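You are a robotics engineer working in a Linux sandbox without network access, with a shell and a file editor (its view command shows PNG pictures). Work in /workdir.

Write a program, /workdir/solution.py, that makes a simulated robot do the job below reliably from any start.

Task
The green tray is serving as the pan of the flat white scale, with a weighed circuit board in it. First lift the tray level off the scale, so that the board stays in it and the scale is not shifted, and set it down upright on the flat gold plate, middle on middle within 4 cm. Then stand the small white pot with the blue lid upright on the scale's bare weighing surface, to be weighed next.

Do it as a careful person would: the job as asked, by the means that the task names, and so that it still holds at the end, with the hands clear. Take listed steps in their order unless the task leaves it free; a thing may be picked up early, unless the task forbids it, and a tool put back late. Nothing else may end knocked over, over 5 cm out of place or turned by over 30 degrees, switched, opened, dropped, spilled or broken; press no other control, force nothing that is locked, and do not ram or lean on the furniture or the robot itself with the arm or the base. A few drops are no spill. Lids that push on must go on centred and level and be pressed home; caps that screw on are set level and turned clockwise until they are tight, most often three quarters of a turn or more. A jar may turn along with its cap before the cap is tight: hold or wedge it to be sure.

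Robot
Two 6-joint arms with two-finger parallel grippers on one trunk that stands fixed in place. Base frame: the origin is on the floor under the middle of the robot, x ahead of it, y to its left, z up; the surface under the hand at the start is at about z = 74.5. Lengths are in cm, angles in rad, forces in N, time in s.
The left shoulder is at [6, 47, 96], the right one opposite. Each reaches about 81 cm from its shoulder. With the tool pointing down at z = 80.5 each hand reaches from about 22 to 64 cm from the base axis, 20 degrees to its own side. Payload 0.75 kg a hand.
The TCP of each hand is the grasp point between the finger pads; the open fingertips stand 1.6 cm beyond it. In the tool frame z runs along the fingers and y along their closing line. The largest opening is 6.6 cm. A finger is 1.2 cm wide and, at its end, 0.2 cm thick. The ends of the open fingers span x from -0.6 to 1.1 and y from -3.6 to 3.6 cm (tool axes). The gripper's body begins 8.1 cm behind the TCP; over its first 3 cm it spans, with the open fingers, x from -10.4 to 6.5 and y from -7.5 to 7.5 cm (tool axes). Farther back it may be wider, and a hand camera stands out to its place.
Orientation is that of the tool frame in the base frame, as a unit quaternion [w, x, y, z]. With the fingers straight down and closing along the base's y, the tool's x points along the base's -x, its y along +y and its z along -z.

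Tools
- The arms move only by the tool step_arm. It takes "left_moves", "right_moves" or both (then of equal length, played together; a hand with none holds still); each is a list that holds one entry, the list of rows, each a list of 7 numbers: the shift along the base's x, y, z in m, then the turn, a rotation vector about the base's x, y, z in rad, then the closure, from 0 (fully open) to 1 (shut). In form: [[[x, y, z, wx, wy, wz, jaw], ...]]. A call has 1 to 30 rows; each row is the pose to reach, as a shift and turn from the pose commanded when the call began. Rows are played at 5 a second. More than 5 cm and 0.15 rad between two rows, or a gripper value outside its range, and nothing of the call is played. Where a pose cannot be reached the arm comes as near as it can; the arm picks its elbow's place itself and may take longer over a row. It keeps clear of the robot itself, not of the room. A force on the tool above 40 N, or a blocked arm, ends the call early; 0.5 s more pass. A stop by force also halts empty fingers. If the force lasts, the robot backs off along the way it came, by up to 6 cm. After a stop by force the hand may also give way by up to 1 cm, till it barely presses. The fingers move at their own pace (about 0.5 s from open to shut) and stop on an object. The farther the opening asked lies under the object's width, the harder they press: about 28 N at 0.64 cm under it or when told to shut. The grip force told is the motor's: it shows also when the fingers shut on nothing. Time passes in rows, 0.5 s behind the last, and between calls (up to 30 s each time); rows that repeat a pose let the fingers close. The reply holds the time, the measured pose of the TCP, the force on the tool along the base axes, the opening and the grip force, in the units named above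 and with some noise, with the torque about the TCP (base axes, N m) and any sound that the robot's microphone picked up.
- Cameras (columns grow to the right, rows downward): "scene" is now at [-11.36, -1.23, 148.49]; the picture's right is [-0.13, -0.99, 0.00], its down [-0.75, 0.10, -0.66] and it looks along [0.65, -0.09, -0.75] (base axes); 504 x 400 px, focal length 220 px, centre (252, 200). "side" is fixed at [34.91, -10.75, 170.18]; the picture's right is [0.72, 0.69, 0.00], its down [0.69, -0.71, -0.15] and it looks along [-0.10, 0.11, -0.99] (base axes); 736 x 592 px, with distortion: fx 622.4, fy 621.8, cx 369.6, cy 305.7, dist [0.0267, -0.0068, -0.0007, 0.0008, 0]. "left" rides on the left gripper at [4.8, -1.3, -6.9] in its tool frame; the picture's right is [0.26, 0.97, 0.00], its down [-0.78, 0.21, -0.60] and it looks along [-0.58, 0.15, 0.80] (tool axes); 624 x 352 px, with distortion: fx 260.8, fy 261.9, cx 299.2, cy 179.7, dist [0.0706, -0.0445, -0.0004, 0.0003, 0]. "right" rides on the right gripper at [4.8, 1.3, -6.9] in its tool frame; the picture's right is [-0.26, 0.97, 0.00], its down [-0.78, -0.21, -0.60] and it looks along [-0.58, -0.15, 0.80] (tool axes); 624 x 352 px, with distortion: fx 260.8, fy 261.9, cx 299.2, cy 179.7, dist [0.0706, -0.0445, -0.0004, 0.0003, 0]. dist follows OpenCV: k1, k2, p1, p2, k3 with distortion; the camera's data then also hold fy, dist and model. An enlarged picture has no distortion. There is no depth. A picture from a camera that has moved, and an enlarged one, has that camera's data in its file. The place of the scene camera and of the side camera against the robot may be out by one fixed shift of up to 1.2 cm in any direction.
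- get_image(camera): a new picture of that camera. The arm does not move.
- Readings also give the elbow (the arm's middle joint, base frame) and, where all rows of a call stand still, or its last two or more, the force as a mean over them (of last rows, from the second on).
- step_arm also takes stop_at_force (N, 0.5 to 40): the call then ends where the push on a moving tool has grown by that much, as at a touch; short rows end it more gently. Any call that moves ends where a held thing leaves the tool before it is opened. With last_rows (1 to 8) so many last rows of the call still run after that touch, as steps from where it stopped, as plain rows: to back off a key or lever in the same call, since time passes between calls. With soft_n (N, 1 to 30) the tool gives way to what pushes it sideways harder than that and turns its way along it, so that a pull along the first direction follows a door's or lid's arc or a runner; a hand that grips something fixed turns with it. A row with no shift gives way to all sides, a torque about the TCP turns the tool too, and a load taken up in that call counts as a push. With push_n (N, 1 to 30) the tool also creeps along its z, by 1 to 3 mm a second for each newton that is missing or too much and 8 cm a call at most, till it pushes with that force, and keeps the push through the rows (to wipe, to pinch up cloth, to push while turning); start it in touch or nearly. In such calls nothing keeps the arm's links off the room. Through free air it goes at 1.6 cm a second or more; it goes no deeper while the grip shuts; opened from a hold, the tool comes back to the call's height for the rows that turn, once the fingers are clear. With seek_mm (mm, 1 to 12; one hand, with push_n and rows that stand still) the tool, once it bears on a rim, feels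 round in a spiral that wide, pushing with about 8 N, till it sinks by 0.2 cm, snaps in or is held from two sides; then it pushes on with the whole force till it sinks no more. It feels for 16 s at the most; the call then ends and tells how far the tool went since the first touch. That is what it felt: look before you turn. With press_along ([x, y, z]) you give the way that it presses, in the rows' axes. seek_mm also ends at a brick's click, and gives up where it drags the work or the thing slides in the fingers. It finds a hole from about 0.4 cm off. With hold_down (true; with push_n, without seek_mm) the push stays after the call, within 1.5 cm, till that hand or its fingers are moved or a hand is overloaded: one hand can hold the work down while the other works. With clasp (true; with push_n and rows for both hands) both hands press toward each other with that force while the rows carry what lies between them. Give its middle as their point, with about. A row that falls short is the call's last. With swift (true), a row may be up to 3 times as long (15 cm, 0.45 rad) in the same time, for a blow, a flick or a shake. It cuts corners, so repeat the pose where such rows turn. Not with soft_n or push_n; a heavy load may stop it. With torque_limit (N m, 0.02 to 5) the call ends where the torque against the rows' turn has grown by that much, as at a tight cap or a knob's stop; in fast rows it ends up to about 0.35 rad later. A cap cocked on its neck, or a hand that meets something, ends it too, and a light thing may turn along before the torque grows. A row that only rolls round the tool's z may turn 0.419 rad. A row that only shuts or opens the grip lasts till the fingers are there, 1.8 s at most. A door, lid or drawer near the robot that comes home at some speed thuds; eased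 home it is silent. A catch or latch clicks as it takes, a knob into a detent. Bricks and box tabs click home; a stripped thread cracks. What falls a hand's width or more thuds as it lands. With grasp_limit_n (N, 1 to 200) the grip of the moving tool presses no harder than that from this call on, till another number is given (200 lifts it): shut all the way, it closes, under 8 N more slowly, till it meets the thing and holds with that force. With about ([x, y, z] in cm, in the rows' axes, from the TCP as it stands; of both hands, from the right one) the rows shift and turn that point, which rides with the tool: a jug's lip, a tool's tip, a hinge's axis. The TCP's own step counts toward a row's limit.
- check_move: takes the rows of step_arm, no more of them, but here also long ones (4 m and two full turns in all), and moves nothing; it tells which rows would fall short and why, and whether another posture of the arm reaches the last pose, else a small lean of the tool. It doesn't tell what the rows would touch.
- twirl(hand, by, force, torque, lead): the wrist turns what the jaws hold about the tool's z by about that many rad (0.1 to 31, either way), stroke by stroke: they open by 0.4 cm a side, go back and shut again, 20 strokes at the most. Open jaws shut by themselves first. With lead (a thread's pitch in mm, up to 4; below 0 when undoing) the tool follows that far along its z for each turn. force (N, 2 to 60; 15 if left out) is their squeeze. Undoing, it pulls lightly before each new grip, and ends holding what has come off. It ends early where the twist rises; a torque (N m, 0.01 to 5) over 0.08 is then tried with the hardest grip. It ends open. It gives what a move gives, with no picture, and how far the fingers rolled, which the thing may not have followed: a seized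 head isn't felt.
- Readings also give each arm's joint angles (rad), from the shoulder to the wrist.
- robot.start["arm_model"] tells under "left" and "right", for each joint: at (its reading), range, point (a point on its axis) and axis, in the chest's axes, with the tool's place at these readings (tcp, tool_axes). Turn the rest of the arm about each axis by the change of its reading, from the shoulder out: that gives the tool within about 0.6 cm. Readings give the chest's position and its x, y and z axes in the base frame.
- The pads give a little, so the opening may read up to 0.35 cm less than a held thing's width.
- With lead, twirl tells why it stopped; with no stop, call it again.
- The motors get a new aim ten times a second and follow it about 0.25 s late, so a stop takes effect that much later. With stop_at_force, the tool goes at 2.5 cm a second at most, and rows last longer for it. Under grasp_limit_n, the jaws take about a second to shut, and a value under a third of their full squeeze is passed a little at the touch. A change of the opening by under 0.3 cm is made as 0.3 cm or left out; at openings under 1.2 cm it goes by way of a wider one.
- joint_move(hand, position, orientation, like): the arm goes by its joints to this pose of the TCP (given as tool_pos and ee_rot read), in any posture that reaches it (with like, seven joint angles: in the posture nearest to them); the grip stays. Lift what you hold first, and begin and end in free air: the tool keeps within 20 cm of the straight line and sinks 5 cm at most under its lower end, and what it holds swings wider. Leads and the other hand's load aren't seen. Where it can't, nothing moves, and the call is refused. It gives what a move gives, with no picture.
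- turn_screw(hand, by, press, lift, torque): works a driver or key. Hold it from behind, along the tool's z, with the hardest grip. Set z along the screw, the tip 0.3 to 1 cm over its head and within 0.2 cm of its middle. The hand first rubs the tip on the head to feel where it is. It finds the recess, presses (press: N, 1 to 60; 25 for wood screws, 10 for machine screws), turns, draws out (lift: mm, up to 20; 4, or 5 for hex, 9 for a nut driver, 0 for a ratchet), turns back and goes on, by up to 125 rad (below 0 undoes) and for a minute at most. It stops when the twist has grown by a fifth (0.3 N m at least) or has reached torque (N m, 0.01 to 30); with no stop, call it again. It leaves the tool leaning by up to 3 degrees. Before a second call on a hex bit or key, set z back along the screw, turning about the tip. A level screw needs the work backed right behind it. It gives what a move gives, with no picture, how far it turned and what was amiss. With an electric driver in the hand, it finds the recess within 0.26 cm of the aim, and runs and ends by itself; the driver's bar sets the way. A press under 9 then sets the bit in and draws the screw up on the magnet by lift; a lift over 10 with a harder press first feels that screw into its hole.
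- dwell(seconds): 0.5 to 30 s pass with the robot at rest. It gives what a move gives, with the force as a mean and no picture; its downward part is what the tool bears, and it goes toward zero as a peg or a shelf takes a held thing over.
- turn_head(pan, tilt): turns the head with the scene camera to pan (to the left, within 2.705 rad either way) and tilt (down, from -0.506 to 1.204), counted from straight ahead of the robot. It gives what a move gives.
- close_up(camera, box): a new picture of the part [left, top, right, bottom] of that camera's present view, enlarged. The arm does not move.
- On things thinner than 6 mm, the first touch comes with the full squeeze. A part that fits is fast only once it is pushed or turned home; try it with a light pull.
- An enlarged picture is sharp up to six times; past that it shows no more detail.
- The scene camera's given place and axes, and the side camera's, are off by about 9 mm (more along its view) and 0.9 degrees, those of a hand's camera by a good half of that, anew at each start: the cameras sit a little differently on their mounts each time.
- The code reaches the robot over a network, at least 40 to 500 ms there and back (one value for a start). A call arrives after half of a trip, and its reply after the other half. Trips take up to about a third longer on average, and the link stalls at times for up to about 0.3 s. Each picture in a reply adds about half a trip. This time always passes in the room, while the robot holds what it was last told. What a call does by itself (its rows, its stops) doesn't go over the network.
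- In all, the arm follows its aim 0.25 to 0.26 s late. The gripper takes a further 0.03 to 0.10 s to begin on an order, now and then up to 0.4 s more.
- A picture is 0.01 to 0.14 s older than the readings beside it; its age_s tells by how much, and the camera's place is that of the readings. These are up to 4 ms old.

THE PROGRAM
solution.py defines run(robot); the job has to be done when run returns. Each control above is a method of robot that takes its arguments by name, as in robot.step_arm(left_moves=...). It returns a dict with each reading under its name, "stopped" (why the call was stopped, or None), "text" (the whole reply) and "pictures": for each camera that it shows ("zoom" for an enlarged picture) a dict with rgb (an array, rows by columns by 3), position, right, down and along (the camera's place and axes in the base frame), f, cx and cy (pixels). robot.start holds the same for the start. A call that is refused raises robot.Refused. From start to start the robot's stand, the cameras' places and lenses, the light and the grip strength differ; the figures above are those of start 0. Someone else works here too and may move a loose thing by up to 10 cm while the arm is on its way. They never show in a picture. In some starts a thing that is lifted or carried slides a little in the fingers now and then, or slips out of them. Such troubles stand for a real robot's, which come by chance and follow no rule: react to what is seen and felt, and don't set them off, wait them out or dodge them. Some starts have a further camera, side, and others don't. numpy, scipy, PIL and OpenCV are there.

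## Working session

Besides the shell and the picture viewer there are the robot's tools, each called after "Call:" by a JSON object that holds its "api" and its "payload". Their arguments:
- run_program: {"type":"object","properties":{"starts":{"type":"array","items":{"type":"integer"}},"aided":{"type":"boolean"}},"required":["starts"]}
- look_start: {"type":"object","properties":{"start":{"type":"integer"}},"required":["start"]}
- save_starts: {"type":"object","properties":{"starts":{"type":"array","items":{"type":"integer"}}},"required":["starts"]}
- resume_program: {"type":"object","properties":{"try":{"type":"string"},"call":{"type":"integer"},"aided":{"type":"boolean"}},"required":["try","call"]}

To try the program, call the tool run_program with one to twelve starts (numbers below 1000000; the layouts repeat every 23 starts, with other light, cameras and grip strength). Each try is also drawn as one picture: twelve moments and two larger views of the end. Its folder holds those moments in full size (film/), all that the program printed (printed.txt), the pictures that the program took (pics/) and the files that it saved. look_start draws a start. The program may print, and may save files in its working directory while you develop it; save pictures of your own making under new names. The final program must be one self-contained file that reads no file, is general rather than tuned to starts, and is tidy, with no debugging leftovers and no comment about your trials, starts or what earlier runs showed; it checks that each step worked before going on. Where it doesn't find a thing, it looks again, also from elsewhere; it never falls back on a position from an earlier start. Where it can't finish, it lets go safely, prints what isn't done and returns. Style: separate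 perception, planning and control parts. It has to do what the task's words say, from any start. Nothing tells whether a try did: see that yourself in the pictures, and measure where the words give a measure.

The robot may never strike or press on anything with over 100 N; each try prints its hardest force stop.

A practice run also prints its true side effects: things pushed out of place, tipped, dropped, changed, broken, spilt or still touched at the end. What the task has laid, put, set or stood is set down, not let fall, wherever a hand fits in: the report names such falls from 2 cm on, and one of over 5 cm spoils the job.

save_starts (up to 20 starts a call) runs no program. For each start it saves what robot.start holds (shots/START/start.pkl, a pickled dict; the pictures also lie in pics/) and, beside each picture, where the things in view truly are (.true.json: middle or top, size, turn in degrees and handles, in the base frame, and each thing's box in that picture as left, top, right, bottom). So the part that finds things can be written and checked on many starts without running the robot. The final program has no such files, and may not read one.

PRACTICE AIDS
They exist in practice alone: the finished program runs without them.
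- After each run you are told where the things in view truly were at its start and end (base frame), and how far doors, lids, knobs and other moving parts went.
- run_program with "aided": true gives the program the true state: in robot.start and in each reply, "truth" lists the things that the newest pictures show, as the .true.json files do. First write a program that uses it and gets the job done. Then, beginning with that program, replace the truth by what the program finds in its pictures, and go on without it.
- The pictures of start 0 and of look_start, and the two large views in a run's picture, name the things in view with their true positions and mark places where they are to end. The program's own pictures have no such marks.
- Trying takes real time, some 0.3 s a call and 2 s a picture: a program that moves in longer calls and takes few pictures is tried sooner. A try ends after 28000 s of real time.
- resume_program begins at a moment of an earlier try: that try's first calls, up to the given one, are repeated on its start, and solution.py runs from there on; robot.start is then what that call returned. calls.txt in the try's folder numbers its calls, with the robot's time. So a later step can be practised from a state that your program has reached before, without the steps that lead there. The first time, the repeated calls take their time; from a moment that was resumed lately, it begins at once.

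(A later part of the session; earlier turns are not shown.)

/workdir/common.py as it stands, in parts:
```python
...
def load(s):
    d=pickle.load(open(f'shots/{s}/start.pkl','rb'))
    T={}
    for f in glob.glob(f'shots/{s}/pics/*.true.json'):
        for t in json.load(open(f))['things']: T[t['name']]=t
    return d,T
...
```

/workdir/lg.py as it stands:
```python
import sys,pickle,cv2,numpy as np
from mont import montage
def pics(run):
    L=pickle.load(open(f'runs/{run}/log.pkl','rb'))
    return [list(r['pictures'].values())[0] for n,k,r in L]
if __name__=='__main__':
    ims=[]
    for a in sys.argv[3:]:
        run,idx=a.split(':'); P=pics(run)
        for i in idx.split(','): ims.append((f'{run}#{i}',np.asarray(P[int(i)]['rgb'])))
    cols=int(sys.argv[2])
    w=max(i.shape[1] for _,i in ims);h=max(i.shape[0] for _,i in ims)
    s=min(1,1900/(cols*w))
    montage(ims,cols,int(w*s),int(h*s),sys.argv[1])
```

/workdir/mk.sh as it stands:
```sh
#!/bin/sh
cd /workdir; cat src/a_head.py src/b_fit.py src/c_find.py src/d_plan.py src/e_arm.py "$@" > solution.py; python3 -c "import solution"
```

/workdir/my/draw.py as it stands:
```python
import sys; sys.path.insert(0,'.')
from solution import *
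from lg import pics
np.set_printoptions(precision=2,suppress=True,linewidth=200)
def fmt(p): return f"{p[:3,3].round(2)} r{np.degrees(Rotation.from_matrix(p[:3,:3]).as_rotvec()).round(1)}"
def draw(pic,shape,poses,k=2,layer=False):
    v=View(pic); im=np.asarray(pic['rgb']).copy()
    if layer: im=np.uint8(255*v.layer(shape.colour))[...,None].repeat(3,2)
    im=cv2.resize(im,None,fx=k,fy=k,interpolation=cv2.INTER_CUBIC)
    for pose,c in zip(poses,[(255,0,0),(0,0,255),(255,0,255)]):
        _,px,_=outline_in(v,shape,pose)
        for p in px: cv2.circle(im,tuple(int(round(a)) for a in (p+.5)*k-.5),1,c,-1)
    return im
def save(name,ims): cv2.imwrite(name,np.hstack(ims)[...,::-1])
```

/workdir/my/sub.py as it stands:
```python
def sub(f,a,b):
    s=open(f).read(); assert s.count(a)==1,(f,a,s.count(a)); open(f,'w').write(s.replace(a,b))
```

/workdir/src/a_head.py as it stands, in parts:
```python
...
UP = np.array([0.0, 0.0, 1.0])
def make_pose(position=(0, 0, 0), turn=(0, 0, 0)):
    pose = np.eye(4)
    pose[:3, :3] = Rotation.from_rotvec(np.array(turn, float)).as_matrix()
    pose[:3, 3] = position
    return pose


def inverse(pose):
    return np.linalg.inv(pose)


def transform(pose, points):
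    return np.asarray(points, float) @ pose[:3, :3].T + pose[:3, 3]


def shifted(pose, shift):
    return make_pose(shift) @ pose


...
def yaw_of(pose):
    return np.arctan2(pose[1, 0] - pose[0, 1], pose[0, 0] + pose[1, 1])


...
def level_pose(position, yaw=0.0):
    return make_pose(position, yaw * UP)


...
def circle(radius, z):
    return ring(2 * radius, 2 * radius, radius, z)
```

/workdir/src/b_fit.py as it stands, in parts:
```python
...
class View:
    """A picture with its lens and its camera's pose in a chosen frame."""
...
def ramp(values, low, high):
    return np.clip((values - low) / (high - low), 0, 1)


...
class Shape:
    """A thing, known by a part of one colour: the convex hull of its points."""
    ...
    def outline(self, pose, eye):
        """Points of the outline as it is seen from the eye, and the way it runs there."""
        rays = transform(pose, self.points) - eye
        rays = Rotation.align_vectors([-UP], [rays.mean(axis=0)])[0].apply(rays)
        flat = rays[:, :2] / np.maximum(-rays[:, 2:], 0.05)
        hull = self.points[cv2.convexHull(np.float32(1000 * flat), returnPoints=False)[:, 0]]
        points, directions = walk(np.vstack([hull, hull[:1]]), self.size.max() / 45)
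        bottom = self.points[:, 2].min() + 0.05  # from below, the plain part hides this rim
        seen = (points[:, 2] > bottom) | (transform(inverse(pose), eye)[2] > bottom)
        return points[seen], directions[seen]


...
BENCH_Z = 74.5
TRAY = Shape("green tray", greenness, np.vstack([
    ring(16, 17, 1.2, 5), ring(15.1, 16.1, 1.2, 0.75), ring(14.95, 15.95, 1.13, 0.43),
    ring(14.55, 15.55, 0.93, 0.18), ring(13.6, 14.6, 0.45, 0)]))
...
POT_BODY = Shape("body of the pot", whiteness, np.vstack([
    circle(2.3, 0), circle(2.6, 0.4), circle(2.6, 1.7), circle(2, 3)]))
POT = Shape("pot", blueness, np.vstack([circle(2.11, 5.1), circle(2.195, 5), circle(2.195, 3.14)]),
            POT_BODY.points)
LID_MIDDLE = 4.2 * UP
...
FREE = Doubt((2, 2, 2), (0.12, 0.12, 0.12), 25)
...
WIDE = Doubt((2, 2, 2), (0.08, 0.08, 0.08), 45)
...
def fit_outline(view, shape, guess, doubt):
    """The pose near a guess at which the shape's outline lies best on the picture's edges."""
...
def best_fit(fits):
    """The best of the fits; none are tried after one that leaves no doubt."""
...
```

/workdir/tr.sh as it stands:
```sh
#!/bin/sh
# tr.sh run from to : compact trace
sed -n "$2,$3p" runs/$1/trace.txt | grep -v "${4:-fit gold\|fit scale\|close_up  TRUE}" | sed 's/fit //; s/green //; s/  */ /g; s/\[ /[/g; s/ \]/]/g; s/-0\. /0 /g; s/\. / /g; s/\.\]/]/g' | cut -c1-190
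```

```bash
cd /workdir && n=$(grep -n "pot is no longer" runs/012_start29/trace.txt | cut -d: -f1); ./tr.sh 012_start29 $((n-16)) 3000 "fit gold\|fit green\|close_up  TRUE" | cut -c1-165
```

```text
 48.8 r by [0 0 0.7] [0 0 0] -> [39.57, -23.94, 78.1] [9.1 -23.3 -3.7] F[2 0 -0] w0.21 g32.4 TRUE tray [39.1, -16.0, 77.4] y-90 t1 z74.6
 50.3 r by [0 0 0] [0 0 0] -> [39.48, -24.09, 78.04] [8.7 -23.1 -4] F[0 -1 3] w3.42 g0.0 TRUE tray [39.1, -15.9, 77.2] y-90 t1 z74.6
 52.3 r by [-2.9 -0.8 7] [0 0 0] -> [36.58, -25.09, 84.16] [7.9 -22.3 -4] F[9 6 -8] w3.42 g0.0 
 53.6 r by [0 0 5.4] [0 0 0] -> [36.39, -25.25, 89.46] [7.5 -21.7 -3.9] F[0 -2 -9] w3.42 g0.1 
 55.6 r by [-7.5 -9.6 9.1] [-6 21 2] -> [28.92, -34.37, 98.95] [1.8 -0.9 -2.5] F[-1 1 -9] w6.59 g0.0 
 pot zoom #35 [38.56 23.89 74.36] r[0.3 -1 -17] s0.98 h0.00
 pot zoom #35 [38.56 23.89 74.36] r[-0.5 -1 73] s0.98 h0.00
 scale zoom #37 [41.55 5.85 74.14] r[0.2 0.5 0.1] s1.00 h0.00
 scale zoom #37 [42.37 5.85 75.54] r[-3.4 -3.4 89.9] s0.21 h0.01
 scale zoom #37 [42.11 5.85 75.89] r[-3 -3 89.9] s0.21 h0.01
 60.8 l by [0.3 -9.1 -10.9] [0 -15 0] -> [30.16, 25.04, 88.44] [-0.7 -15.3 0] F[3 -1 7] w6.59 g0.0 
 pot zoom #38 [38.49 23.87 74.36] r[0 0 -0.5] s0.91 h0.11
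Looking again: the pot is no longer where it was.
 62.9 l by [-0.2 9 10.1] [1 15 0] -> [29.62, 34.02, 97.34] [1 1.7 -0.1] F[-1 -1 -10] w6.59 g0.1 
 pot zoom #44 [38.54 23.89 74.39] r[0.4 -0.8 -16.8] s0.99 h0.00
 pot zoom #44 [38.54 23.89 74.39] r[-0.3 -1 73.2] s0.99 h0.00
 scale zoom #45 [41.55 5.85 74.14] r[0.2 0.5 0.1] s1.00 h0.00
 67.5 l by [7.8 -10.1 -7.6] [-1 13 0] -> [37.55, 24.07, 90.32] [-0.6 12.9 0.3] F[-14 11 -2] w6.59 g0.1 
 pot zoom #46 [38.47 23.87 74.39] r[0 0 -1.2] s0.99 h0.00
 fingers hand #47 [-0.14 0.23 -1.12] r[-0.1 0 0] s0.98 h0.00
 pot hand #47 [38.19 22.56 73.96] r[0.4 -4.3 0.7] s1.00 h0.00
 69.8 l by [1.5 -1.5 -8.3] [1 1 -0] -> [38.89, 22.71, 81.99] [0.1 14.7 0.1] F[-13 10 3] w6.59 g0.1 
 pot hand #48 [37.64 23.76 74.49] r[-0.6 2.3 -1.3] s1.00 h0.00
 pot hand #49 [37.65 23.75 74.48] r[-0.7 2.1 -0.3] s1.00 h0.00
 72.2 l by [-1.4 -0.3 -3.3] [0 0 -0] -> [38.04, 22.08, 79.16] [-0.5 13.9 -0.2] F[4 -2 6] w6.59 g0.0 
 73.4 l by [-0.6 0.4 -0.4] [0 0 0] -> [37.36, 22.47, 78.46] [-0.1 14.3 0] F[6 -3 3] w6.59 g0.1 
 pot hand #50 [38.68 23.9 74.46] r[0.7 -4.6 0] s0.94 h0.00
 75.9 l by [0 0 0] [0 0 0] -> [37.27, 22.49, 78.41] [-0.1 14.3 -0.1] F[9 -5 5] w4.3 g15.2 grasp_limit_n=18 TRUE pot [37.0, 23.1, 76.9] y-90 t0 z74.5
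 pot hand #51 [38.61 23.99 74.47] r[0.4 -4.3 -0.5] s0.98 h0.00
 78.1 l by [0 0.1 3.2] [-1 1 3] -> [36.72, 22.86, 80.15] [0.2 16.6 2.8] F[1 -2 -9] w4.3 g15.4 TRUE pot [36.3, 23.4, 78.7] y-87 t2 z76.2
 pot hand #52 [37.89 24.41 76.21] r[1.3 -2 1.1] s0.96 h0.00
 79.6 l by [0 0.1 1.4] [-1 1 3] -> [36.88, 22.91, 81.61] [-1.2 16.9 6.1] F[3 -3 -8] w4.3 g15.3 TRUE pot [36.5, 23.3, 80.2] y-84 t3 z77.6
 get_image TRUE pot [36.5, 23.3, 80.2] y-84 t3 z77.7
 pot hand #53 [38.01 24.37 77.68] r[0.3 -1.5 5.2] s0.98 h0.00
 scale zoom #54 [45.02 -1.72 74.14] r[0.2 0.5 1.2] s0.02 h0.45
 scale zoom #56 [41.56 5.85 74.13] r[0.2 0.5 0.1] s1.00 h0.00
 scale zoom #56 [42.38 5.85 75.52] r[-3.4 -3.5 89.9] s0.21 h0.01
 scale zoom #56 [42.12 5.85 75.87] r[-3 -3.1 89.9] s0.21 h0.01
 82.3 l by [0.8 -2.2 -0.3] [-2 2 10] -> [37.83, 20.68, 82.58] [-5.1 17.4 15.3] F[-14 7 3] w4.3 g15.6 TRUE pot [37.4, 21.0, 81.2] y-74 t4 z78.5
 pot hand #57 [38.94 21.87 78.66] r[-2.5 -0.8 16.7] s0.97 h0.00
 scale zoom #58 [41.56 5.85 74.13] r[0.2 0.5 0] s1.00 h0.00
 84.9 l by [1.8 -5.7 -1.1] [-6 4 25] -> [39.81, 15.1, 81.38] [-13.8 20.9 40.1] F[-7 6 3] w4.3 g15.8 TRUE pot [39.5, 14.9, 80.0] y-49 t10 z77.0
 pot hand #59 [40.89 15.75 77.52] r[-7.3 3.3 44.5] s0.90 h0.00
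 scale zoom #60 [41.56 5.86 74.13] r[0.2 0.5 0.1] s0.95 h0.00
 87.5 l by [1.4 -5.7 0.3] [-7 4 25] -> [41.16, 9.46, 81.47] [-23.2 24.4 64.1] F[-10 10 3] w4.3 g16.1 TRUE pot [41.1, 8.9, 80.1] y-24 t16 z76.9
 get_image TRUE pot [41.1, 8.9, 80.0] y-24 t16 z76.9
 pot hand #61 [42.44 9.57 77.73] r[-12.6 7.8 69.6] s0.98 h0.00
 scale zoom #62 [41.56 5.85 74.13] r[0.2 0.5 0] s1.00 h0.10
 90.1 l by [0.6 -3.3 0.2] [-7 5 25] -> [41.73, 6.03, 80.64] [-32.2 27.4 88.8] F[10 -8 -4] w4.3 g15.6 TRUE pot [42.1, 5.1, 79.2] y2 t21 z76.0
 pot hand #63 [43.03 6.1 76.79] r[-10.4 12.1 95.7] s0.75 h0.05
 pot hand #63 [43.38 5.73 77.07] r[-17.3 13.7 97.1] s1.00 h0.04
 scale zoom #64 [41.56 5.85 74.13] r[0.2 0.5 0] s1.00 h0.21
 91.8 l by [0 0 -0.4] [0 0 0] -> [41.73, 5.99, 80.65] [-32.5 27.4 88.6] F[10 -7 -3] w4.3 g15.7 TRUE pot [42.1, 5.1, 79.2] y2 t21 z76.1
 92.9 l by [0 0 -0.4] [0 0 0] -> [41.8, 5.92, 80.73] [-32.9 27.4 88.6] F[2 -1 2] w4.3 g16.2 TRUE pot [42.2, 5.0, 79.3] y2 t21 z76.1
 94.0 l by [0 0 -0.4] [0 0 0] -> [41.87, 5.84, 80.76] [-33.4 27.4 88.3] F[2 -1 4] w4.3 g16.0 TRUE pot [42.3, 4.9, 79.4] y2 t22 z76.1
 95.0 l by [0 0 -0.4] [0 0 0] -> [41.91, 5.78, 80.64] [-33.8 27.6 88.3] F[0 1 5] w4.3 g15.3 TRUE pot [42.3, 4.8, 79.2] y2 t22 z76.0
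 96.1 l by [0 0 -0.4] [0 0 0] -> [41.95, 5.68, 80.57] [-34.1 27.7 88.1] F[-2 3 10] w4.3 g15.5 TRUE pot [42.3, 4.7, 79.2] y2 t21 z76.0
 97.1 l by [0 0 -0.4] [0 0 0] -> [41.96, 5.59, 80.53] [-34.5 28 88.3] F[-6 6 12] w4.3 g15.6 TRUE pot [42.4, 4.6, 79.2] y2 t19 z76.0
 98.2 l by [0 0 0.7] [0 0 0] -> [41.97, 5.61, 80.54] [-34.3 28 88.6] F[-2 0 5] w4.3 g16.0 TRUE pot [42.4, 4.6, 79.2] y3 t19 z76.0
 99.6 l by [0 0 0] [0 0 0] -> [41.94, 5.68, 80.35] [-33.9 27.7 88.1] F[-3 2 4] w6.59 g0.0 TRUE pot [42.4, 2.7, 78.7] y7 t0 z76.3
101.5 l by [-0.5 4.1 5] [0 0 0] -> [41.35, 9.82, 83.65] [-32.1 27.8 88.6] F[12 -10 -8] w6.59 g0.1 
102.7 l by [0 0 5.5] [0 0 0] -> [41.05, 10.06, 88.75] [-31.2 27.9 88.9] F[-3 1 -9] w6.59 g0.1 
107.6 l by [-12.4 22.5 9.4] [31 -28 -89] -> [29.51, 32.15, 100.03] [-1.4 3 -0.8] F[12 -7 2] w6.59 g0.0 
 pot zoom #70 [44.12 3.51 75.91] r[0.2 -1.5 -30] s1.00 h0.00
 pot zoom #70 [44.12 3.51 75.91] r[-1 -1.3 60] s1.00 h0.00
 scale zoom #71 [41.56 5.85 74.13] r[0.2 0.5 0] s1.00 h0.00
Done: the tray is on the gold plate and the pot stands on the scale.
```

```bash
cd /workdir && cat > board.py <<'EOF'
import pickle,glob,sys,numpy as np
for f in sorted(glob.glob(f'runs/{sys.argv[1]}/log.pkl')):
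    last=np.zeros(2);o=''
    for i,e in enumerate(pickle.load(open(f,'rb'))):
        if not (isinstance(e,tuple) and len(e)==3): continue
        T={x['name']:x for x in e[2].get('truth') or []}
        if 'circuit board' in T and 'green parts tray' in T:
            t=T['green parts tray']; d=(np.array(T['circuit board']['centre'])-t['centre'])[:2]
            if np.linalg.norm(d-last)>0.35: o+=f" #{i} {d.round(1)} (y{t['centre'][1]} t{t['tilt']})"; last=d
    if o: print(f.split('/')[1],o)
EOF
python3 board.py '0*'; cat slides.py heights.py; ./tr.sh 012_start35 1 3000 "fit gold\|fit scale\|s0\.[0-7]. h\|by \[ 0.   0.  -0.4\]" | sed -n '/^104.8/,/^125/p' | cut -c1-170 | head -24
```

```text
011_start23  #9 [ 0.1 -0.5] (y4.9 t1)
011_start33  #28 [0.  0.4] (y0.4 t1)
012_start28  #37 [0.  0.4] (y-5.6 t0)
012_start34  #24 [ 0.  -0.4] (y-2.4 t0)
012_start35  #34 [ 0.  -0.5] (y-7.0 t8) #35 [ 0.2 -2.4] (y-6.8 t7) #45 [-0.1 -2.6] (y-7.0 t3)
import re,sys,glob,numpy as np
def nums(s): return np.array([float(x) for x in re.findall(r'-?\d+\.?\d*',s)])
for f in sorted(sum([glob.glob(f'runs/{a}/trace.txt') for a in sys.argv[1:]],[])):
    out=[];tool=None;w=9;ref=None
    for l in open(f):
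        m=re.search(r'-> (\[.*?\]) (\[.*?\]) F.* w([\d.]+) g([\d.]+)',l)
        if m:
            tool=nums(m[1]);g=float(m[4])
            if g<3: ref=None
        m=re.search(r'fit (green tray zoom|pot hand) #\d+ (\[.*?\])',l)
        if m and tool is not None and g>5:
            d=nums(m[2])-tool
            if ref is None: ref=d; out.append('|')
            else: out.append(f'{(d-ref)[2]:.1f}')
    print(f.split('/')[1],*out[:26])
import re,sys,glob,numpy as np
def nums(s): return np.array([float(x) for x in re.findall(r'-?\d+\.?\d*',s)])
for f in sorted(sum([glob.glob(f'runs/{a}/trace.txt') for a in sys.argv[1:]],[])):
    out=[];z={};hold=False
    for l in open(f):
        m=re.search(r' ([lr]) by (\[.*?\]).*-> (\[.*?\]) (\[.*?\]) F.* w([\d.]+) g([\d.]+)',l)
        if not m: continue
        by,p=nums(m[2]),nums(m[3])
        if 'grasp_limit' in l: out.append('| '+m[1]); z0=p[2]
        elif float(m[6])>5 and (np.linalg.norm(by[:2])>1.3 or by[2]>0.8): out.append(f"{np.linalg.norm(by[:2]):.0f}:{p[2]-z[m[1]]-by[2]:+.1f}({p[2]-z0:.1f})")
        z[m[1]]=p[2]
    print(f.split('/')[1][-7:],*out[:17])
104.8 r by [-0.5 -2.4 -1.3] [-1 0 0] -> [27.14, -7.42, 79.9] [-3.7 -5.2 86] F[7 16 -6] w0.23 g33.2 TRUE tray [35.3, -8.8, 79.3] y-90 t1 z76.5
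 tray zoom #48 [36.47 -9.41 75.52] r[-0.4 0.7 -0.3] s0.97 h0.43
106.9 r by [-1.2 -6.4 1.1] [1 0 -0] -> [25.89, -13.84, 81.29] [-3.2 -5.8 85.8] F[7 15 -9] w0.23 g32.8 TRUE tray [34.0, -15.2, 80.6] y-90 t1 z78.0
 tray zoom #50 [35.1 -15.81 76.88] r[0.1 0.9 -0.6] s0.99 h0.40
108.9 r by [0 -0.8 -2.7] [0 -1 0] -> [26.27, -14.34, 80.13] [-2.3 -9 86.1] F[1 3 5] w0.23 g33.0 TRUE tray [34.4, -15.6, 79.2] y-89 t5 z75.9
 close_up TRUE tray [34.4, -15.6, 79.2] y-89 t5 z75.8
 tray zoom #52 [35.61 -15.96 75.41] r[5.3 -0.6 0.2] s0.99 h0.35
110.0 r by [0 0 -0.6] [0 0 0] -> [26.26, -14.35, 79.55] [-2.4 -8.8 85.9] F[1 4 4] w0.23 g32.4 TRUE tray [34.4, -15.6, 78.6] y-89 t5 z75.3
111.0 r by [0 0 -0.4] [0 0 0] -> [26.27, -14.32, 79.15] [-2.4 -8.8 85.9] F[1 3 5] w0.23 g32.9 TRUE tray [34.4, -15.6, 78.2] y-89 t5 z74.9
112.0 r by [0 0 -0.4] [0 0 0] -> [26.29, -14.35, 78.94] [-2.3 -9.1 85.8] F[3 4 9] w0.23 g33.3 TRUE tray [34.5, -15.6, 78.0] y-89 t5 z74.7
113.1 r by [0 0 -0.4] [0 0 0] -> [26.29, -14.29, 78.46] [-2.3 -9.2 86] F[2 1 9] w0.23 g32.6 TRUE tray [34.5, -15.6, 77.6] y-89 t2 z74.7
114.0 r by [0 0 -0.4] [0 0 0] -> [26.3, -14.27, 78.24] [-2.3 -9.2 86.1] F[0 1 13] w0.23 g33.3 TRUE tray [34.5, -15.5, 77.4] y-89 t1 z74.8
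115.0 r by [0 0 -0.4] [0 0 0] -> [26.34, -14.22, 78.23] [-2.3 -9.6 86] F[0 0 21] w0.23 g32.8 TRUE tray [34.5, -15.5, 77.4] y-89 t1 z74.7
116.0 r by [0 0 0.7] [0 0 0] -> [26.34, -14.22, 78.24] [-2.3 -9.6 86] F[0 1 3] w0.23 g32.8 TRUE tray [34.5, -15.5, 77.4] y-90 t1 z74.8
117.4 r by [0 0 0] [0 0 0] -> [26.3, -14.29, 78.23] [-2.4 -9.3 86] F[0 0 3] w3.43 g0.0 TRUE tray [34.6, -15.5, 77.2] y-90 t1 z74.6
119.4 r by [-1 -0.4 7.5] [0 0 0] -> [24.9, -15.43, 84.21] [-3.3 -6.9 86.1] F[-1 -2 -9] w3.43 g0.0 
120.8 r by [0 0 6.3] [0 0 0] -> [24.95, -15.3, 90.36] [-3.3 -6.9 86.1] F[0 0 -9] w3.43 g0.0 
125.1 r by [3.7 -16.9 9.1] [4 6 -90] -> [28.99, -31.69, 100.08] [-2.3 -1.6 -3.9] F[0 2 -8] w6.6 g0.1 
```

```bash
cd /workdir && ./tr.sh 012_start27 1 75 "fit gold\|fit scale\|by \[ 0.   0.  -0.4\]" | cut -c1-150 | head -52
```

```text
PRANK view [3]
 turn_head TRUE tray [42.0, 10.0, 78.8] y-90 t0 z76.3 TRUE plate [37.0, -11.0, 74.8] y-90 t1 z74.3 TRUE pot [37.0, 28.0, 76.9] y-90 t0 z74.5 TRUE scal
 turn_head 
 6.9 l by [-16 -1.9 -3.6] [0 -1 0] -> [30.1, 33.92, 98.69] [0.5 0.5 0.1] F[12 -6 4] w6.6 g0.1 
 10.1 r by [-5.1 -29.6 -1.3] [1 0 -0] -> [30.13, -33.89, 99.07] [0.3 0.6 -0.2] F[11 7 4] w6.6 g0.2 
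 tray hand #3 [42.69 9.85 74.92] r[-1.3 -1.8 -0.4] s0.67 h0.00
 tray hand #3 [56.6 10.42 74.48] r[0.1 0.1 -89.7] s0.06 h0.43
 tray zoom #4 [42.72 9.96 75.22] r[-0.8 -5.2 -0] s0.72 h0.00
 tray zoom #4 [42.7 9.96 75.24] r[-0.8 -5 -0] s0.73 h0.00
 tray zoom #4 [44.29 10.67 69.71] r[-4.4 -2.8 89.8] s0.73 h0.00
 tray zoom #4 [44.28 10.67 69.74] r[-4.2 -2.7 89.8] s0.74 h0.00
 tray zoom #5 [56.85 10.7 74.47] r[0.2 -0.2 -88.9] s0.03 h0.36
 tray zoom #5 [56.49 11.05 74.44] r[0.3 0.4 -89.9] s0.04 h0.34
 tray zoom #5 [56.96 10.49 74.84] r[1.3 1 -1.1] s0.06 h0.34
 tray zoom #5 [57 10.45 75.04] r[0.7 0.3 -0.5] s0.07 h0.32
 16.1 l by [5.3 -14 -13.6] [-7 -16 0] -> [34.96, 20.51, 85.21] [-6.6 -16.5 0.5] F[-8 10 3] w6.6 g0.1 
 tray zoom #8 [44.28 10.66 69.74] r[-4.2 -2.7 89.8] s0.68 h0.17
 fingers hand #9 [0.07 0.27 0.81] r[0.1 0 -0] s0.96 h0.00
 tray hand #9 [45.36 8.48 70.61] r[-4.3 -1.2 89.8] s0.59 h0.29
 tray hand #9 [45.74 8.39 69.99] r[-5.5 -2.5 90] s0.58 h0.28
 tray hand #9 [44.22 12.83 70.46] r[-4.7 -2.9 89.3] s0.03 h0.23
 tray hand #9 [43.61 9.23 75.26] r[-7 -4.9 90.7] s0.95 h0.37
 18.9 l by [6.4 -3.1 -2.7] [-1 -3 1] -> [41.07, 17.26, 82.22] [-7.1 -18.9 0.8] F[-11 9 4] w3.4 g0.0 
 tray zoom #10 [44.38 10.71 69.61] r[-4.4 -3.8 90] s0.62 h0.13
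 tray zoom #10 [44.38 10.71 69.6] r[-4.4 -3.8 90] s0.63 h0.13
 tray zoom #10 [44.39 10.71 69.59] r[-4.4 -3.8 90] s0.63 h0.13
 tray hand #11 [44.34 11.2 69.94] r[-4.3 -2.7 89.8] s0.41 h0.44
 22.1 l by [-2.1 0.9 7.3] [0 0 0] -> [39.6, 17.98, 88.61] [-6.5 -18.5 1] F[9 -9 -5] w3.4 g0.0 
Looking again: the tray is not to be seen from the hand.
 23.7 l by [0 0 5.9] [0 0 0] -> [39.4, 18.11, 94.0] [-6.1 -18 0.8] F[-1 3 -10] w3.4 g0.1 
 26.3 l by [-10.8 14.4 9.5] [6 15 0] -> [29.12, 32.02, 105.0] [-1.4 -4.4 0.9] F[10 -7 4] w6.6 g0.0 
 tray hand #12 [42.72 9.86 74.84] r[-1.3 -1.8 -0.4] s0.72 h0.00
 tray hand #12 [57.01 10.44 74.41] r[0.1 0.1 -87.8] s0.06 h0.44
 tray zoom #13 [42.74 9.96 75.18] r[-0.8 -5.3 -0] s0.71 h0.00
 tray zoom #13 [42.71 9.96 75.21] r[-0.8 -5.1 -0] s0.72 h0.00
 tray zoom #13 [44.3 10.67 69.7] r[-4.3 -2.9 89.8] s0.74 h0.00
 tray zoom #13 [44.29 10.67 69.72] r[-4.2 -2.8 89.8] s0.75 h0.00
 tray zoom #14 [56.75 10.87 74.26] r[0.7 -1.1 -87.5] s0.04 h0.36
 tray zoom #14 [56.74 10.85 74.26] r[0.3 -0.4 -87.8] s0.04 h0.37
 tray zoom #14 [57.11 10.41 74.69] r[1.3 0.5 -0.5] s0.07 h0.35
 tray zoom #14 [57.34 10.77 74.54] r[0.9 0.3 1.3] s0.06 h0.34
 31.4 l by [7.4 -13.5 -13.4] [-6 -3 -0] -> [35.88, 19.07, 91.61] [-6.7 -7.3 0.9] F[-10 10 -1] w6.6 g0.1 
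 tray zoom #16 [44.29 10.67 69.72] r[-4.2 -2.8 89.8] s0.70 h0.09
 tray hand #17 [43.84 11.22 71.67] r[-4.8 -0.8 88.6] s0.78 h0.38
 tray hand #17 [43.85 11.2 71.63] r[-5 -0.6 88.6] s0.78 h0.38
 tray hand #17 [44.26 11.51 68.89] r[-2 -3.6 88.8] s0.78 h0.26
 tray hand #17 [43.78 11.36 71.94] r[-3.7 -2.2 88.7] s0.79 h0.40
 tray hand #17 [41.22 11.56 72.07] r[1.2 0 88.8] s0.94 h0.29
 34.1 l by [4.8 -1.1 -5.9] [1 5 -1] -> [40.57, 17.78, 85.64] [-5.5 -2.8 -0.2] F[-14 10 -1] w3.4 g0.0 
 tray zoom #18 [44.38 10.75 69.58] r[-4.2 -3.9 90] s0.62 h0.16
 tray zoom #18 [44.38 10.73 69.57] r[-4.3 -3.7 90] s0.61 h0.16
 tray zoom #18 [44.38 10.73 69.57] r[-4.3 -3.7 90] s0.61 h0.16
```

```bash
cd /workdir && ./mk.sh; cat > my/t2.py <<'EOF'
from draw import *
P=pics('012_start27')
a=fit_outline(View(P[4]),TRAY,level_pose([42.7,9.96,75.2]),FREE)
ims=[draw(P[4],TRAY,[a.pose],1),draw(P[4],TRAY,[a.pose],1,layer=True)]
TRAY.colour=lambda view: ramp(-view.red, 0.1, 0.3) * ramp(-view.blue, 0.08, 0.2) * ramp(view.light, 10, 25)
b=fit_outline(View(P[4]),TRAY,level_pose([42.7,9.96,75.2]),FREE);print(fmt(a.pose),a.support,fmt(b.pose),b.support)
ims.append(draw(P[4],TRAY,[b.pose],1,layer=True))
save('my/m2.png',[i[:,60:-60] for i in ims])
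print({k:v for k,v in P[4].items() if k!='rgb'},{k:v for k,v in P[3].items() if k!='rgb'})
EOF
python3 my/t2.py
```

```text
[42.71  9.97 75.23] r[-0.7 -5.1 -0. ] 0.7315789473684211 [41.77  9.93 77.11] r[-0.2  0.2  0.1] 0.7789473684210526
{'position': array([ 15.53,  14.85, 170.83]), 'right': array([-0.33, -0.94,  0.  ]), 'down': array([-0.93,  0.32, -0.17]), 'along': array([ 0.16, -0.05, -0.99]), 'f': 2094.6, 'cx': 462.5, 'cy': 540.9, 'age_s': 0.084} {'position': array([ 15.53,  14.85, 170.83]), 'right': array([-0.33, -0.94,  0.  ]), 'down': array([-0.93,  0.32, -0.17]), 'along': array([ 0.16, -0.05, -0.99]), 'f': 722.3, 'cx': 369.6, 'cy': 305.7, 'fy': 721.7, 'dist': array([ 0.03, -0.01, -0.  ,  0.  ,  0.  ]), 'model': 'radial', 'age_s': 0.053}
```

View /workdir/my/m2.png

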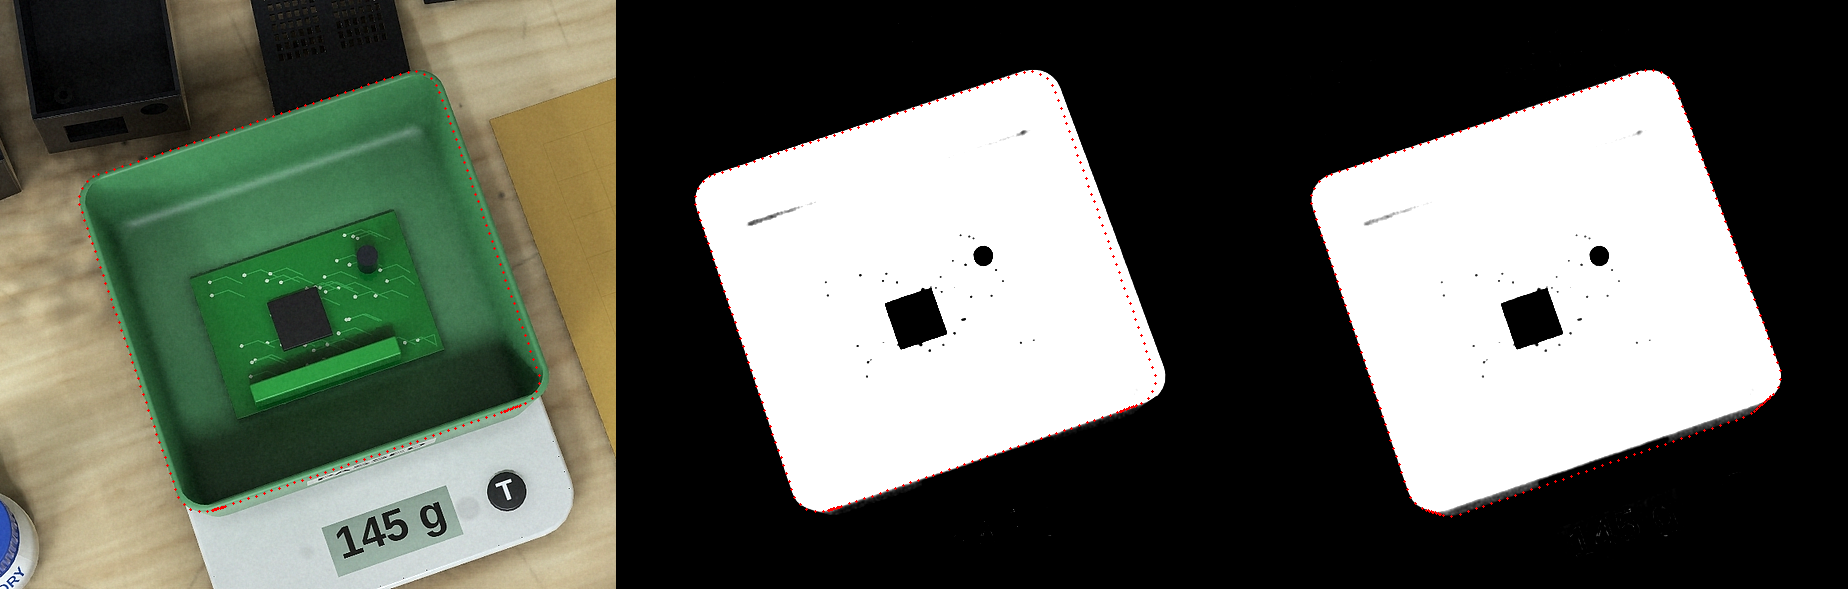

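```bash
cd /workdir && cat > my/t4.py <<'EOF'
from draw import *
import glob,re,os,pickle,solution
from multiprocessing import Pool
old=lambda view: ramp(-view.red, 0.1, 0.3) * ramp(-view.blue, 0.08, 0.2) * ramp(view.light, 10, 25)
def mk(th,col,zz=4.5):
    class T(Shape):
        def outline(s,pose,eye):
            p,d=super().outline(pose,eye); r=transform(inverse(pose),eye)-p
            n=np.cross(d,UP); n/=np.linalg.norm(n,axis=1,keepdims=True)+1e-9
            k=(p[:,2]>zz)|(np.abs(np.sum(n*r,axis=1))>th*np.linalg.norm(r,axis=1))
            return p[k],d[k]
    return T('t',col,TRAY.points)
defs={'old':mk(-1,old),'b':TRAY,'old.3':mk(.3,old),'b.3':mk(.3,greenness),'b.3/1':mk(.3,greenness,1),'b.22':mk(.22,greenness)}
def one(run):
    T=open(f'runs/{run}/trace.txt').read(); L=pickle.load(open(f'runs/{run}/log.pkl','rb'))
    out=[];seen=set();off={};last=None
    pl=re.search(r'fit gold plate zoom #\d+ \[(.*?)\] r\[(.*?)\] s(1\.|0\.[89])',T)
    if not pl: return []
    tp=[x for e in L for x in e[2].get('truth') or [] if x['name']=='build plate'][0]['centre']
    off=np.array(pl[1].split(),float)-tp-[2,0,-.3]
    for kind,i,p,r,s in re.findall(r'fit green tray (zoom|hand) #(\d+) \[(.*?)\] r\[(.*?)\] s(\S+)',T):
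        i=int(i)
        if i in seen or float(s)<0.6 or (run=='011_start23' and i>80): continue
        seen.add(i); rep=L[i][2]; pic=list(rep['pictures'].values())[0]
        t=[x for x in rep.get('truth') or [] if x['name']=='green parts tray']
        if not t or (kind=='hand' and L[i][1]['camera']=='side'): continue
        pose=make_pose([float(a) for a in p.split()],np.radians([float(a) for a in r.split()]))
        if kind=='hand':
            if abs(np.sin(yaw_of(pose)))>.5: continue
            pose=best_fit(fit_outline(View(pic),TRAY,shifted(pose,d),WIDE) for d in [np.zeros(3),*(3*np.eye(3)),*(-3*np.eye(3))]).pose
        else: pose=level_pose(t[0]['centre']+off+[.3,.3,-2.2],np.radians(t[0]['yaw']+90)); kind=L[i][1]['camera']
        for n,d in defs.items():
            f=fit_outline(View(pic),d,pose,FREE)
            e=f.pose[:3,3]-pose[:3,3] if kind=='hand' else transform(f.pose,[0,0,2.5])-t[0]['centre']-off
            out.append((run,kind,i,n,f.support,np.linalg.norm(e),e[2]))
    return out
runs=[f.split('/')[1] for f in sorted(glob.glob('runs/0*/log.pkl')) if f.split('/')[1]>='009' and '010_start25' not in f]
R=sum(Pool(2).map(one,runs),[])
for kind in('scene','side','hand'):
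    for n in defs:
        a=np.array([r[4:] for r in R if r[1]==kind and r[3]==n])
        print(kind,n,len(a),'support',np.percentile(a[:,0],[0,5,50]),'err',np.percentile(a[:,1],[50,80,95,99,100]))
EOF
time python3 my/t4.py
```

```text
scene old 393 support [0.82 0.92 0.97] err [0.22 0.33 0.46 1.52 1.72]
scene b 393 support [0.87 0.93 0.98] err [0.2  0.31 0.42 1.33 1.5 ]
scene old.3 393 support [0.83 0.93 0.98] err [0.23 0.34 0.42 0.62 0.73]
scene b.3 393 support [0.87 0.94 0.98] err [0.21 0.29 0.38 0.43 0.99]
scene b.3/1 393 support [0.87 0.94 0.98] err [0.21 0.29 0.38 0.43 0.99]
scene b.22 393 support [0.87 0.94 0.98] err [0.2  0.29 0.38 0.43 0.99]
side old 40 support [0.62 0.64 0.79] err [1.51 2.09 2.14 2.54 2.79]
side b 40 support [0.7  0.72 0.81] err [1.08 1.99 2.13 2.49 2.7 ]
side old.3 40 support [0.83 0.93 0.99] err [0.17 0.3  0.35 1.11 1.59]
side b.3 40 support [0.83 0.95 0.99] err [0.15 0.27 0.35 1.12 1.59]
side b.3/1 40 support [0.9  0.93 0.98] err [0.15 0.29 0.36 0.37 0.38]
side b.22 40 support [0.67 0.68 0.95] err [0.15 0.9  1.57 1.64 1.67]
hand old 62 support [0.6  0.73 0.99] err [0.04 0.16 0.67 0.9  1.01]
hand b 62 support [0.62 0.74 0.99] err [0.02 0.16 0.74 0.89 0.97]
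hand old.3 62 support [0.6  0.74 1.  ] err [0.08 0.3  0.52 0.9  1.01]
hand b.3 62 support [0.62 0.74 1.  ] err [0.08 0.31 0.75 0.89 0.97]
hand b.3/1 62 support [0.62 0.74 1.  ] err [0.07 0.3  0.75 0.89 0.97]
hand b.22 62 support [0.62 0.74 0.99] err [0.07 0.2  0.73 0.89 0.97]
real	1m36.693s
user	2m43.166s
sys	0m6.459s
```

```bash
cd /workdir && python3 - <<'EOF'
import sys; sys.path.insert(0,'my')
from sub import sub
sub('src/b_fit.py','''        bottom = self.points[:, 2].min() + 0.05  # from below, the plain part hides this rim
        seen = (points[:, 2] > bottom) | (transform(inverse(pose), eye)[2] > bottom)
        return points[seen], directions[seen]
''','''        seen = self.shows(points, directions, transform(inverse(pose), eye))
        return points[seen], directions[seen]

    def shows(self, points, directions, eye):
        """Which points of the outline show the colour; all is in the thing's own frame."""
        return np.ones(len(points), bool)


class Tray(Shape):
    def shows(self, points, directions, eye):
        """A wall that is seen at a glancing angle mirrors what is round its foot."""
        outward, sight = np.cross(directions, UP), eye - points
        lengths = np.linalg.norm(outward, axis=1) * np.linalg.norm(sight, axis=1)
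        return (points[:, 2] > 1) | (np.abs(np.sum(outward * sight, axis=1)) > 0.3 * lengths)


class Pot(Shape):
    def shows(self, points, directions, eye):
        """From below, the body hides the lower rim of the lid."""
        rim = self.points[:, 2].min() + 0.05
        return (points[:, 2] > rim) | (eye[2] > rim)
''')
sub('src/b_fit.py','TRAY = Shape(','TRAY = Tray(')
sub('src/b_fit.py','''POT = Shape("pot", blueness, np.vstack([circle(2.11, 5.1), circle(2.195, 5), circle(2.195, 3.14)]),
            POT_BODY.points)''','''POT = Pot("pot", blueness, np.vstack([circle(2.11, 5.1), circle(2.195, 5), circle(2.195, 3.14)]),
          POT_BODY.points)''')
EOF
./mk.sh; cat > my/t2.py <<'EOF'
from draw import *
import re,glob
ims=[]
for f in sorted(glob.glob('runs/0*/trace.txt')):
    run=f.split('/')[1]
    if run<'009' or run in('010_start25','012_start27','012_start3'): continue
    T=open(f).read(); B={}
    for i,p,r,s in re.findall(r'fit green tray hand #(\d+) \[(.*?)\] r\[(.*?)\] s(\S+)',T):
        if float(s)>B.get(i,(0,))[0]: B[i]=(float(s),p,r)
    for i,(s,p,r) in B.items():
        if s<0.85:
            P=pics(run); pic=P[int(i)]; pose=make_pose(np.array(p.split(),float),np.radians(np.array(r.split(),float)))
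            ft=max((fit_outline(View(pic),TRAY,shifted(pose,d),WIDE) for d in [np.zeros(3),*(2*np.eye(3)),*(-2*np.eye(3))]),key=lambda f:f.matched)
            ft=fit_outline(View(pic),TRAY,ft.pose,FREE)
            print(run,i,s,ft.support); ims.append(draw(pic,TRAY,[ft.pose],1))
save('my/m2.png',ims[:3])
EOF
python3 my/t2.py
```

```text
009_start23 7 0.81 0.7704918032786885
011_start23 7 0.68 0.7868852459016394
011_start23 158 0.17 0.9518716577540107
012_start35 32 0.76 0.9811320754716982
012_start35 42 0.67 0.9183673469387754Traceback (most recent call last):
  File "/workdir/my/t2.py", line 16, in <module>
    save('my/m2.png',ims[:3])
    ~~~~^^^^^^^^^^^^^^^^^^^^^
  File "/workdir/my/draw.py", line 14, in save
    def save(name,ims): cv2.imwrite(name,np.hstack(ims)[...,::-1])
                                         ~~~~~~~~~^^^^^
    return _nx.concatenate(arrs, 1, dtype=dtype, casting=casting)
           ~~~~~~~~~~~~~~~^^^^^^^^^^^^^^^^^^^^^^^^^^^^^^^^^^^^^^^
ValueError: all the input array dimensions except for the concatenation axis must match exactly, but along dimension 0, the array at index 0 has size 352 and the array at index 2 has size 592
```

View /workdir/my/m2.png

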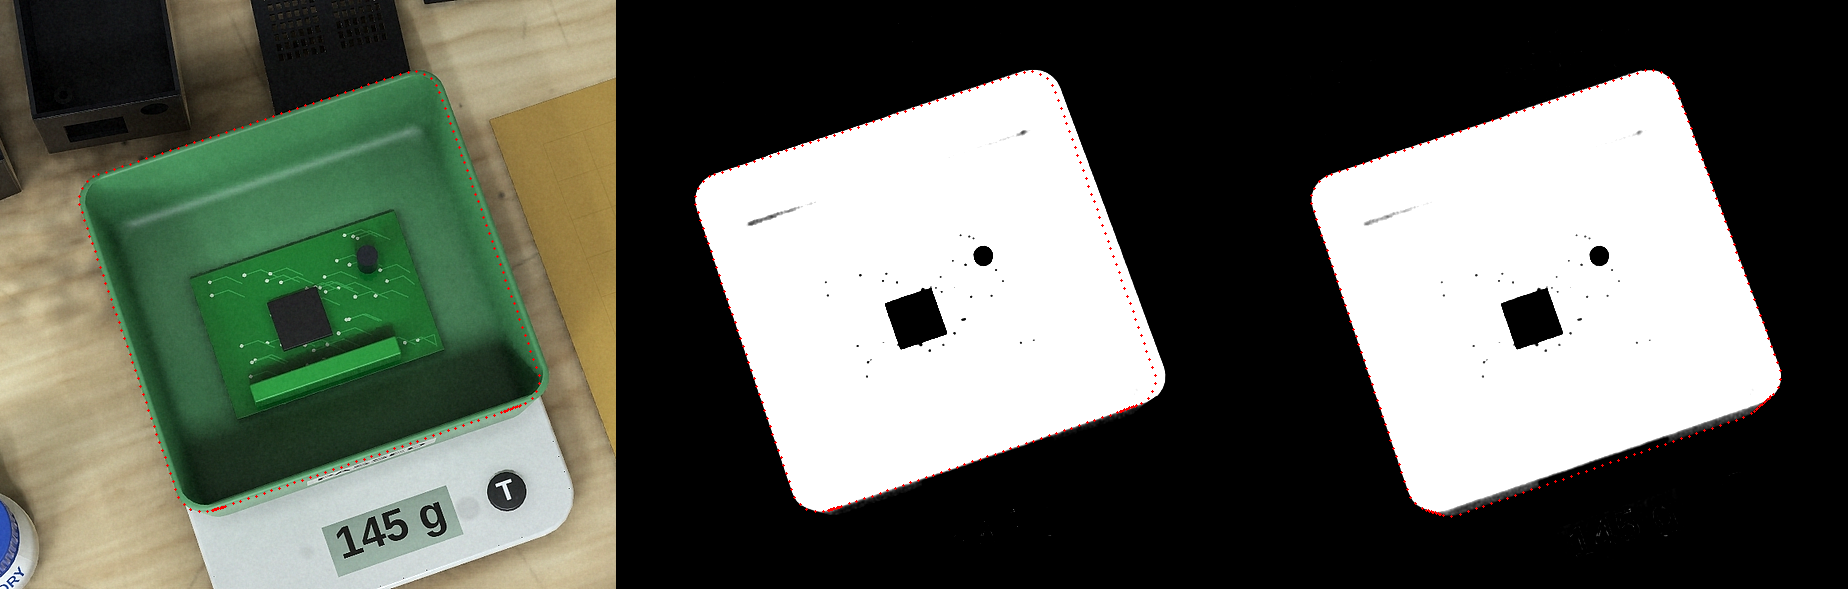

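```bash
cd /workdir && sed -i 's/ims\[:3\]/[ims[0],ims[1],ims[4]]/' my/t2.py && python3 my/t2.py
```

```text
009_start23 7 0.81 0.7704918032786885
011_start23 7 0.68 0.7868852459016394
011_start23 158 0.17 0.9518716577540107
012_start35 32 0.76 0.9811320754716982
012_start35 42 0.67 0.9183673469387754
```

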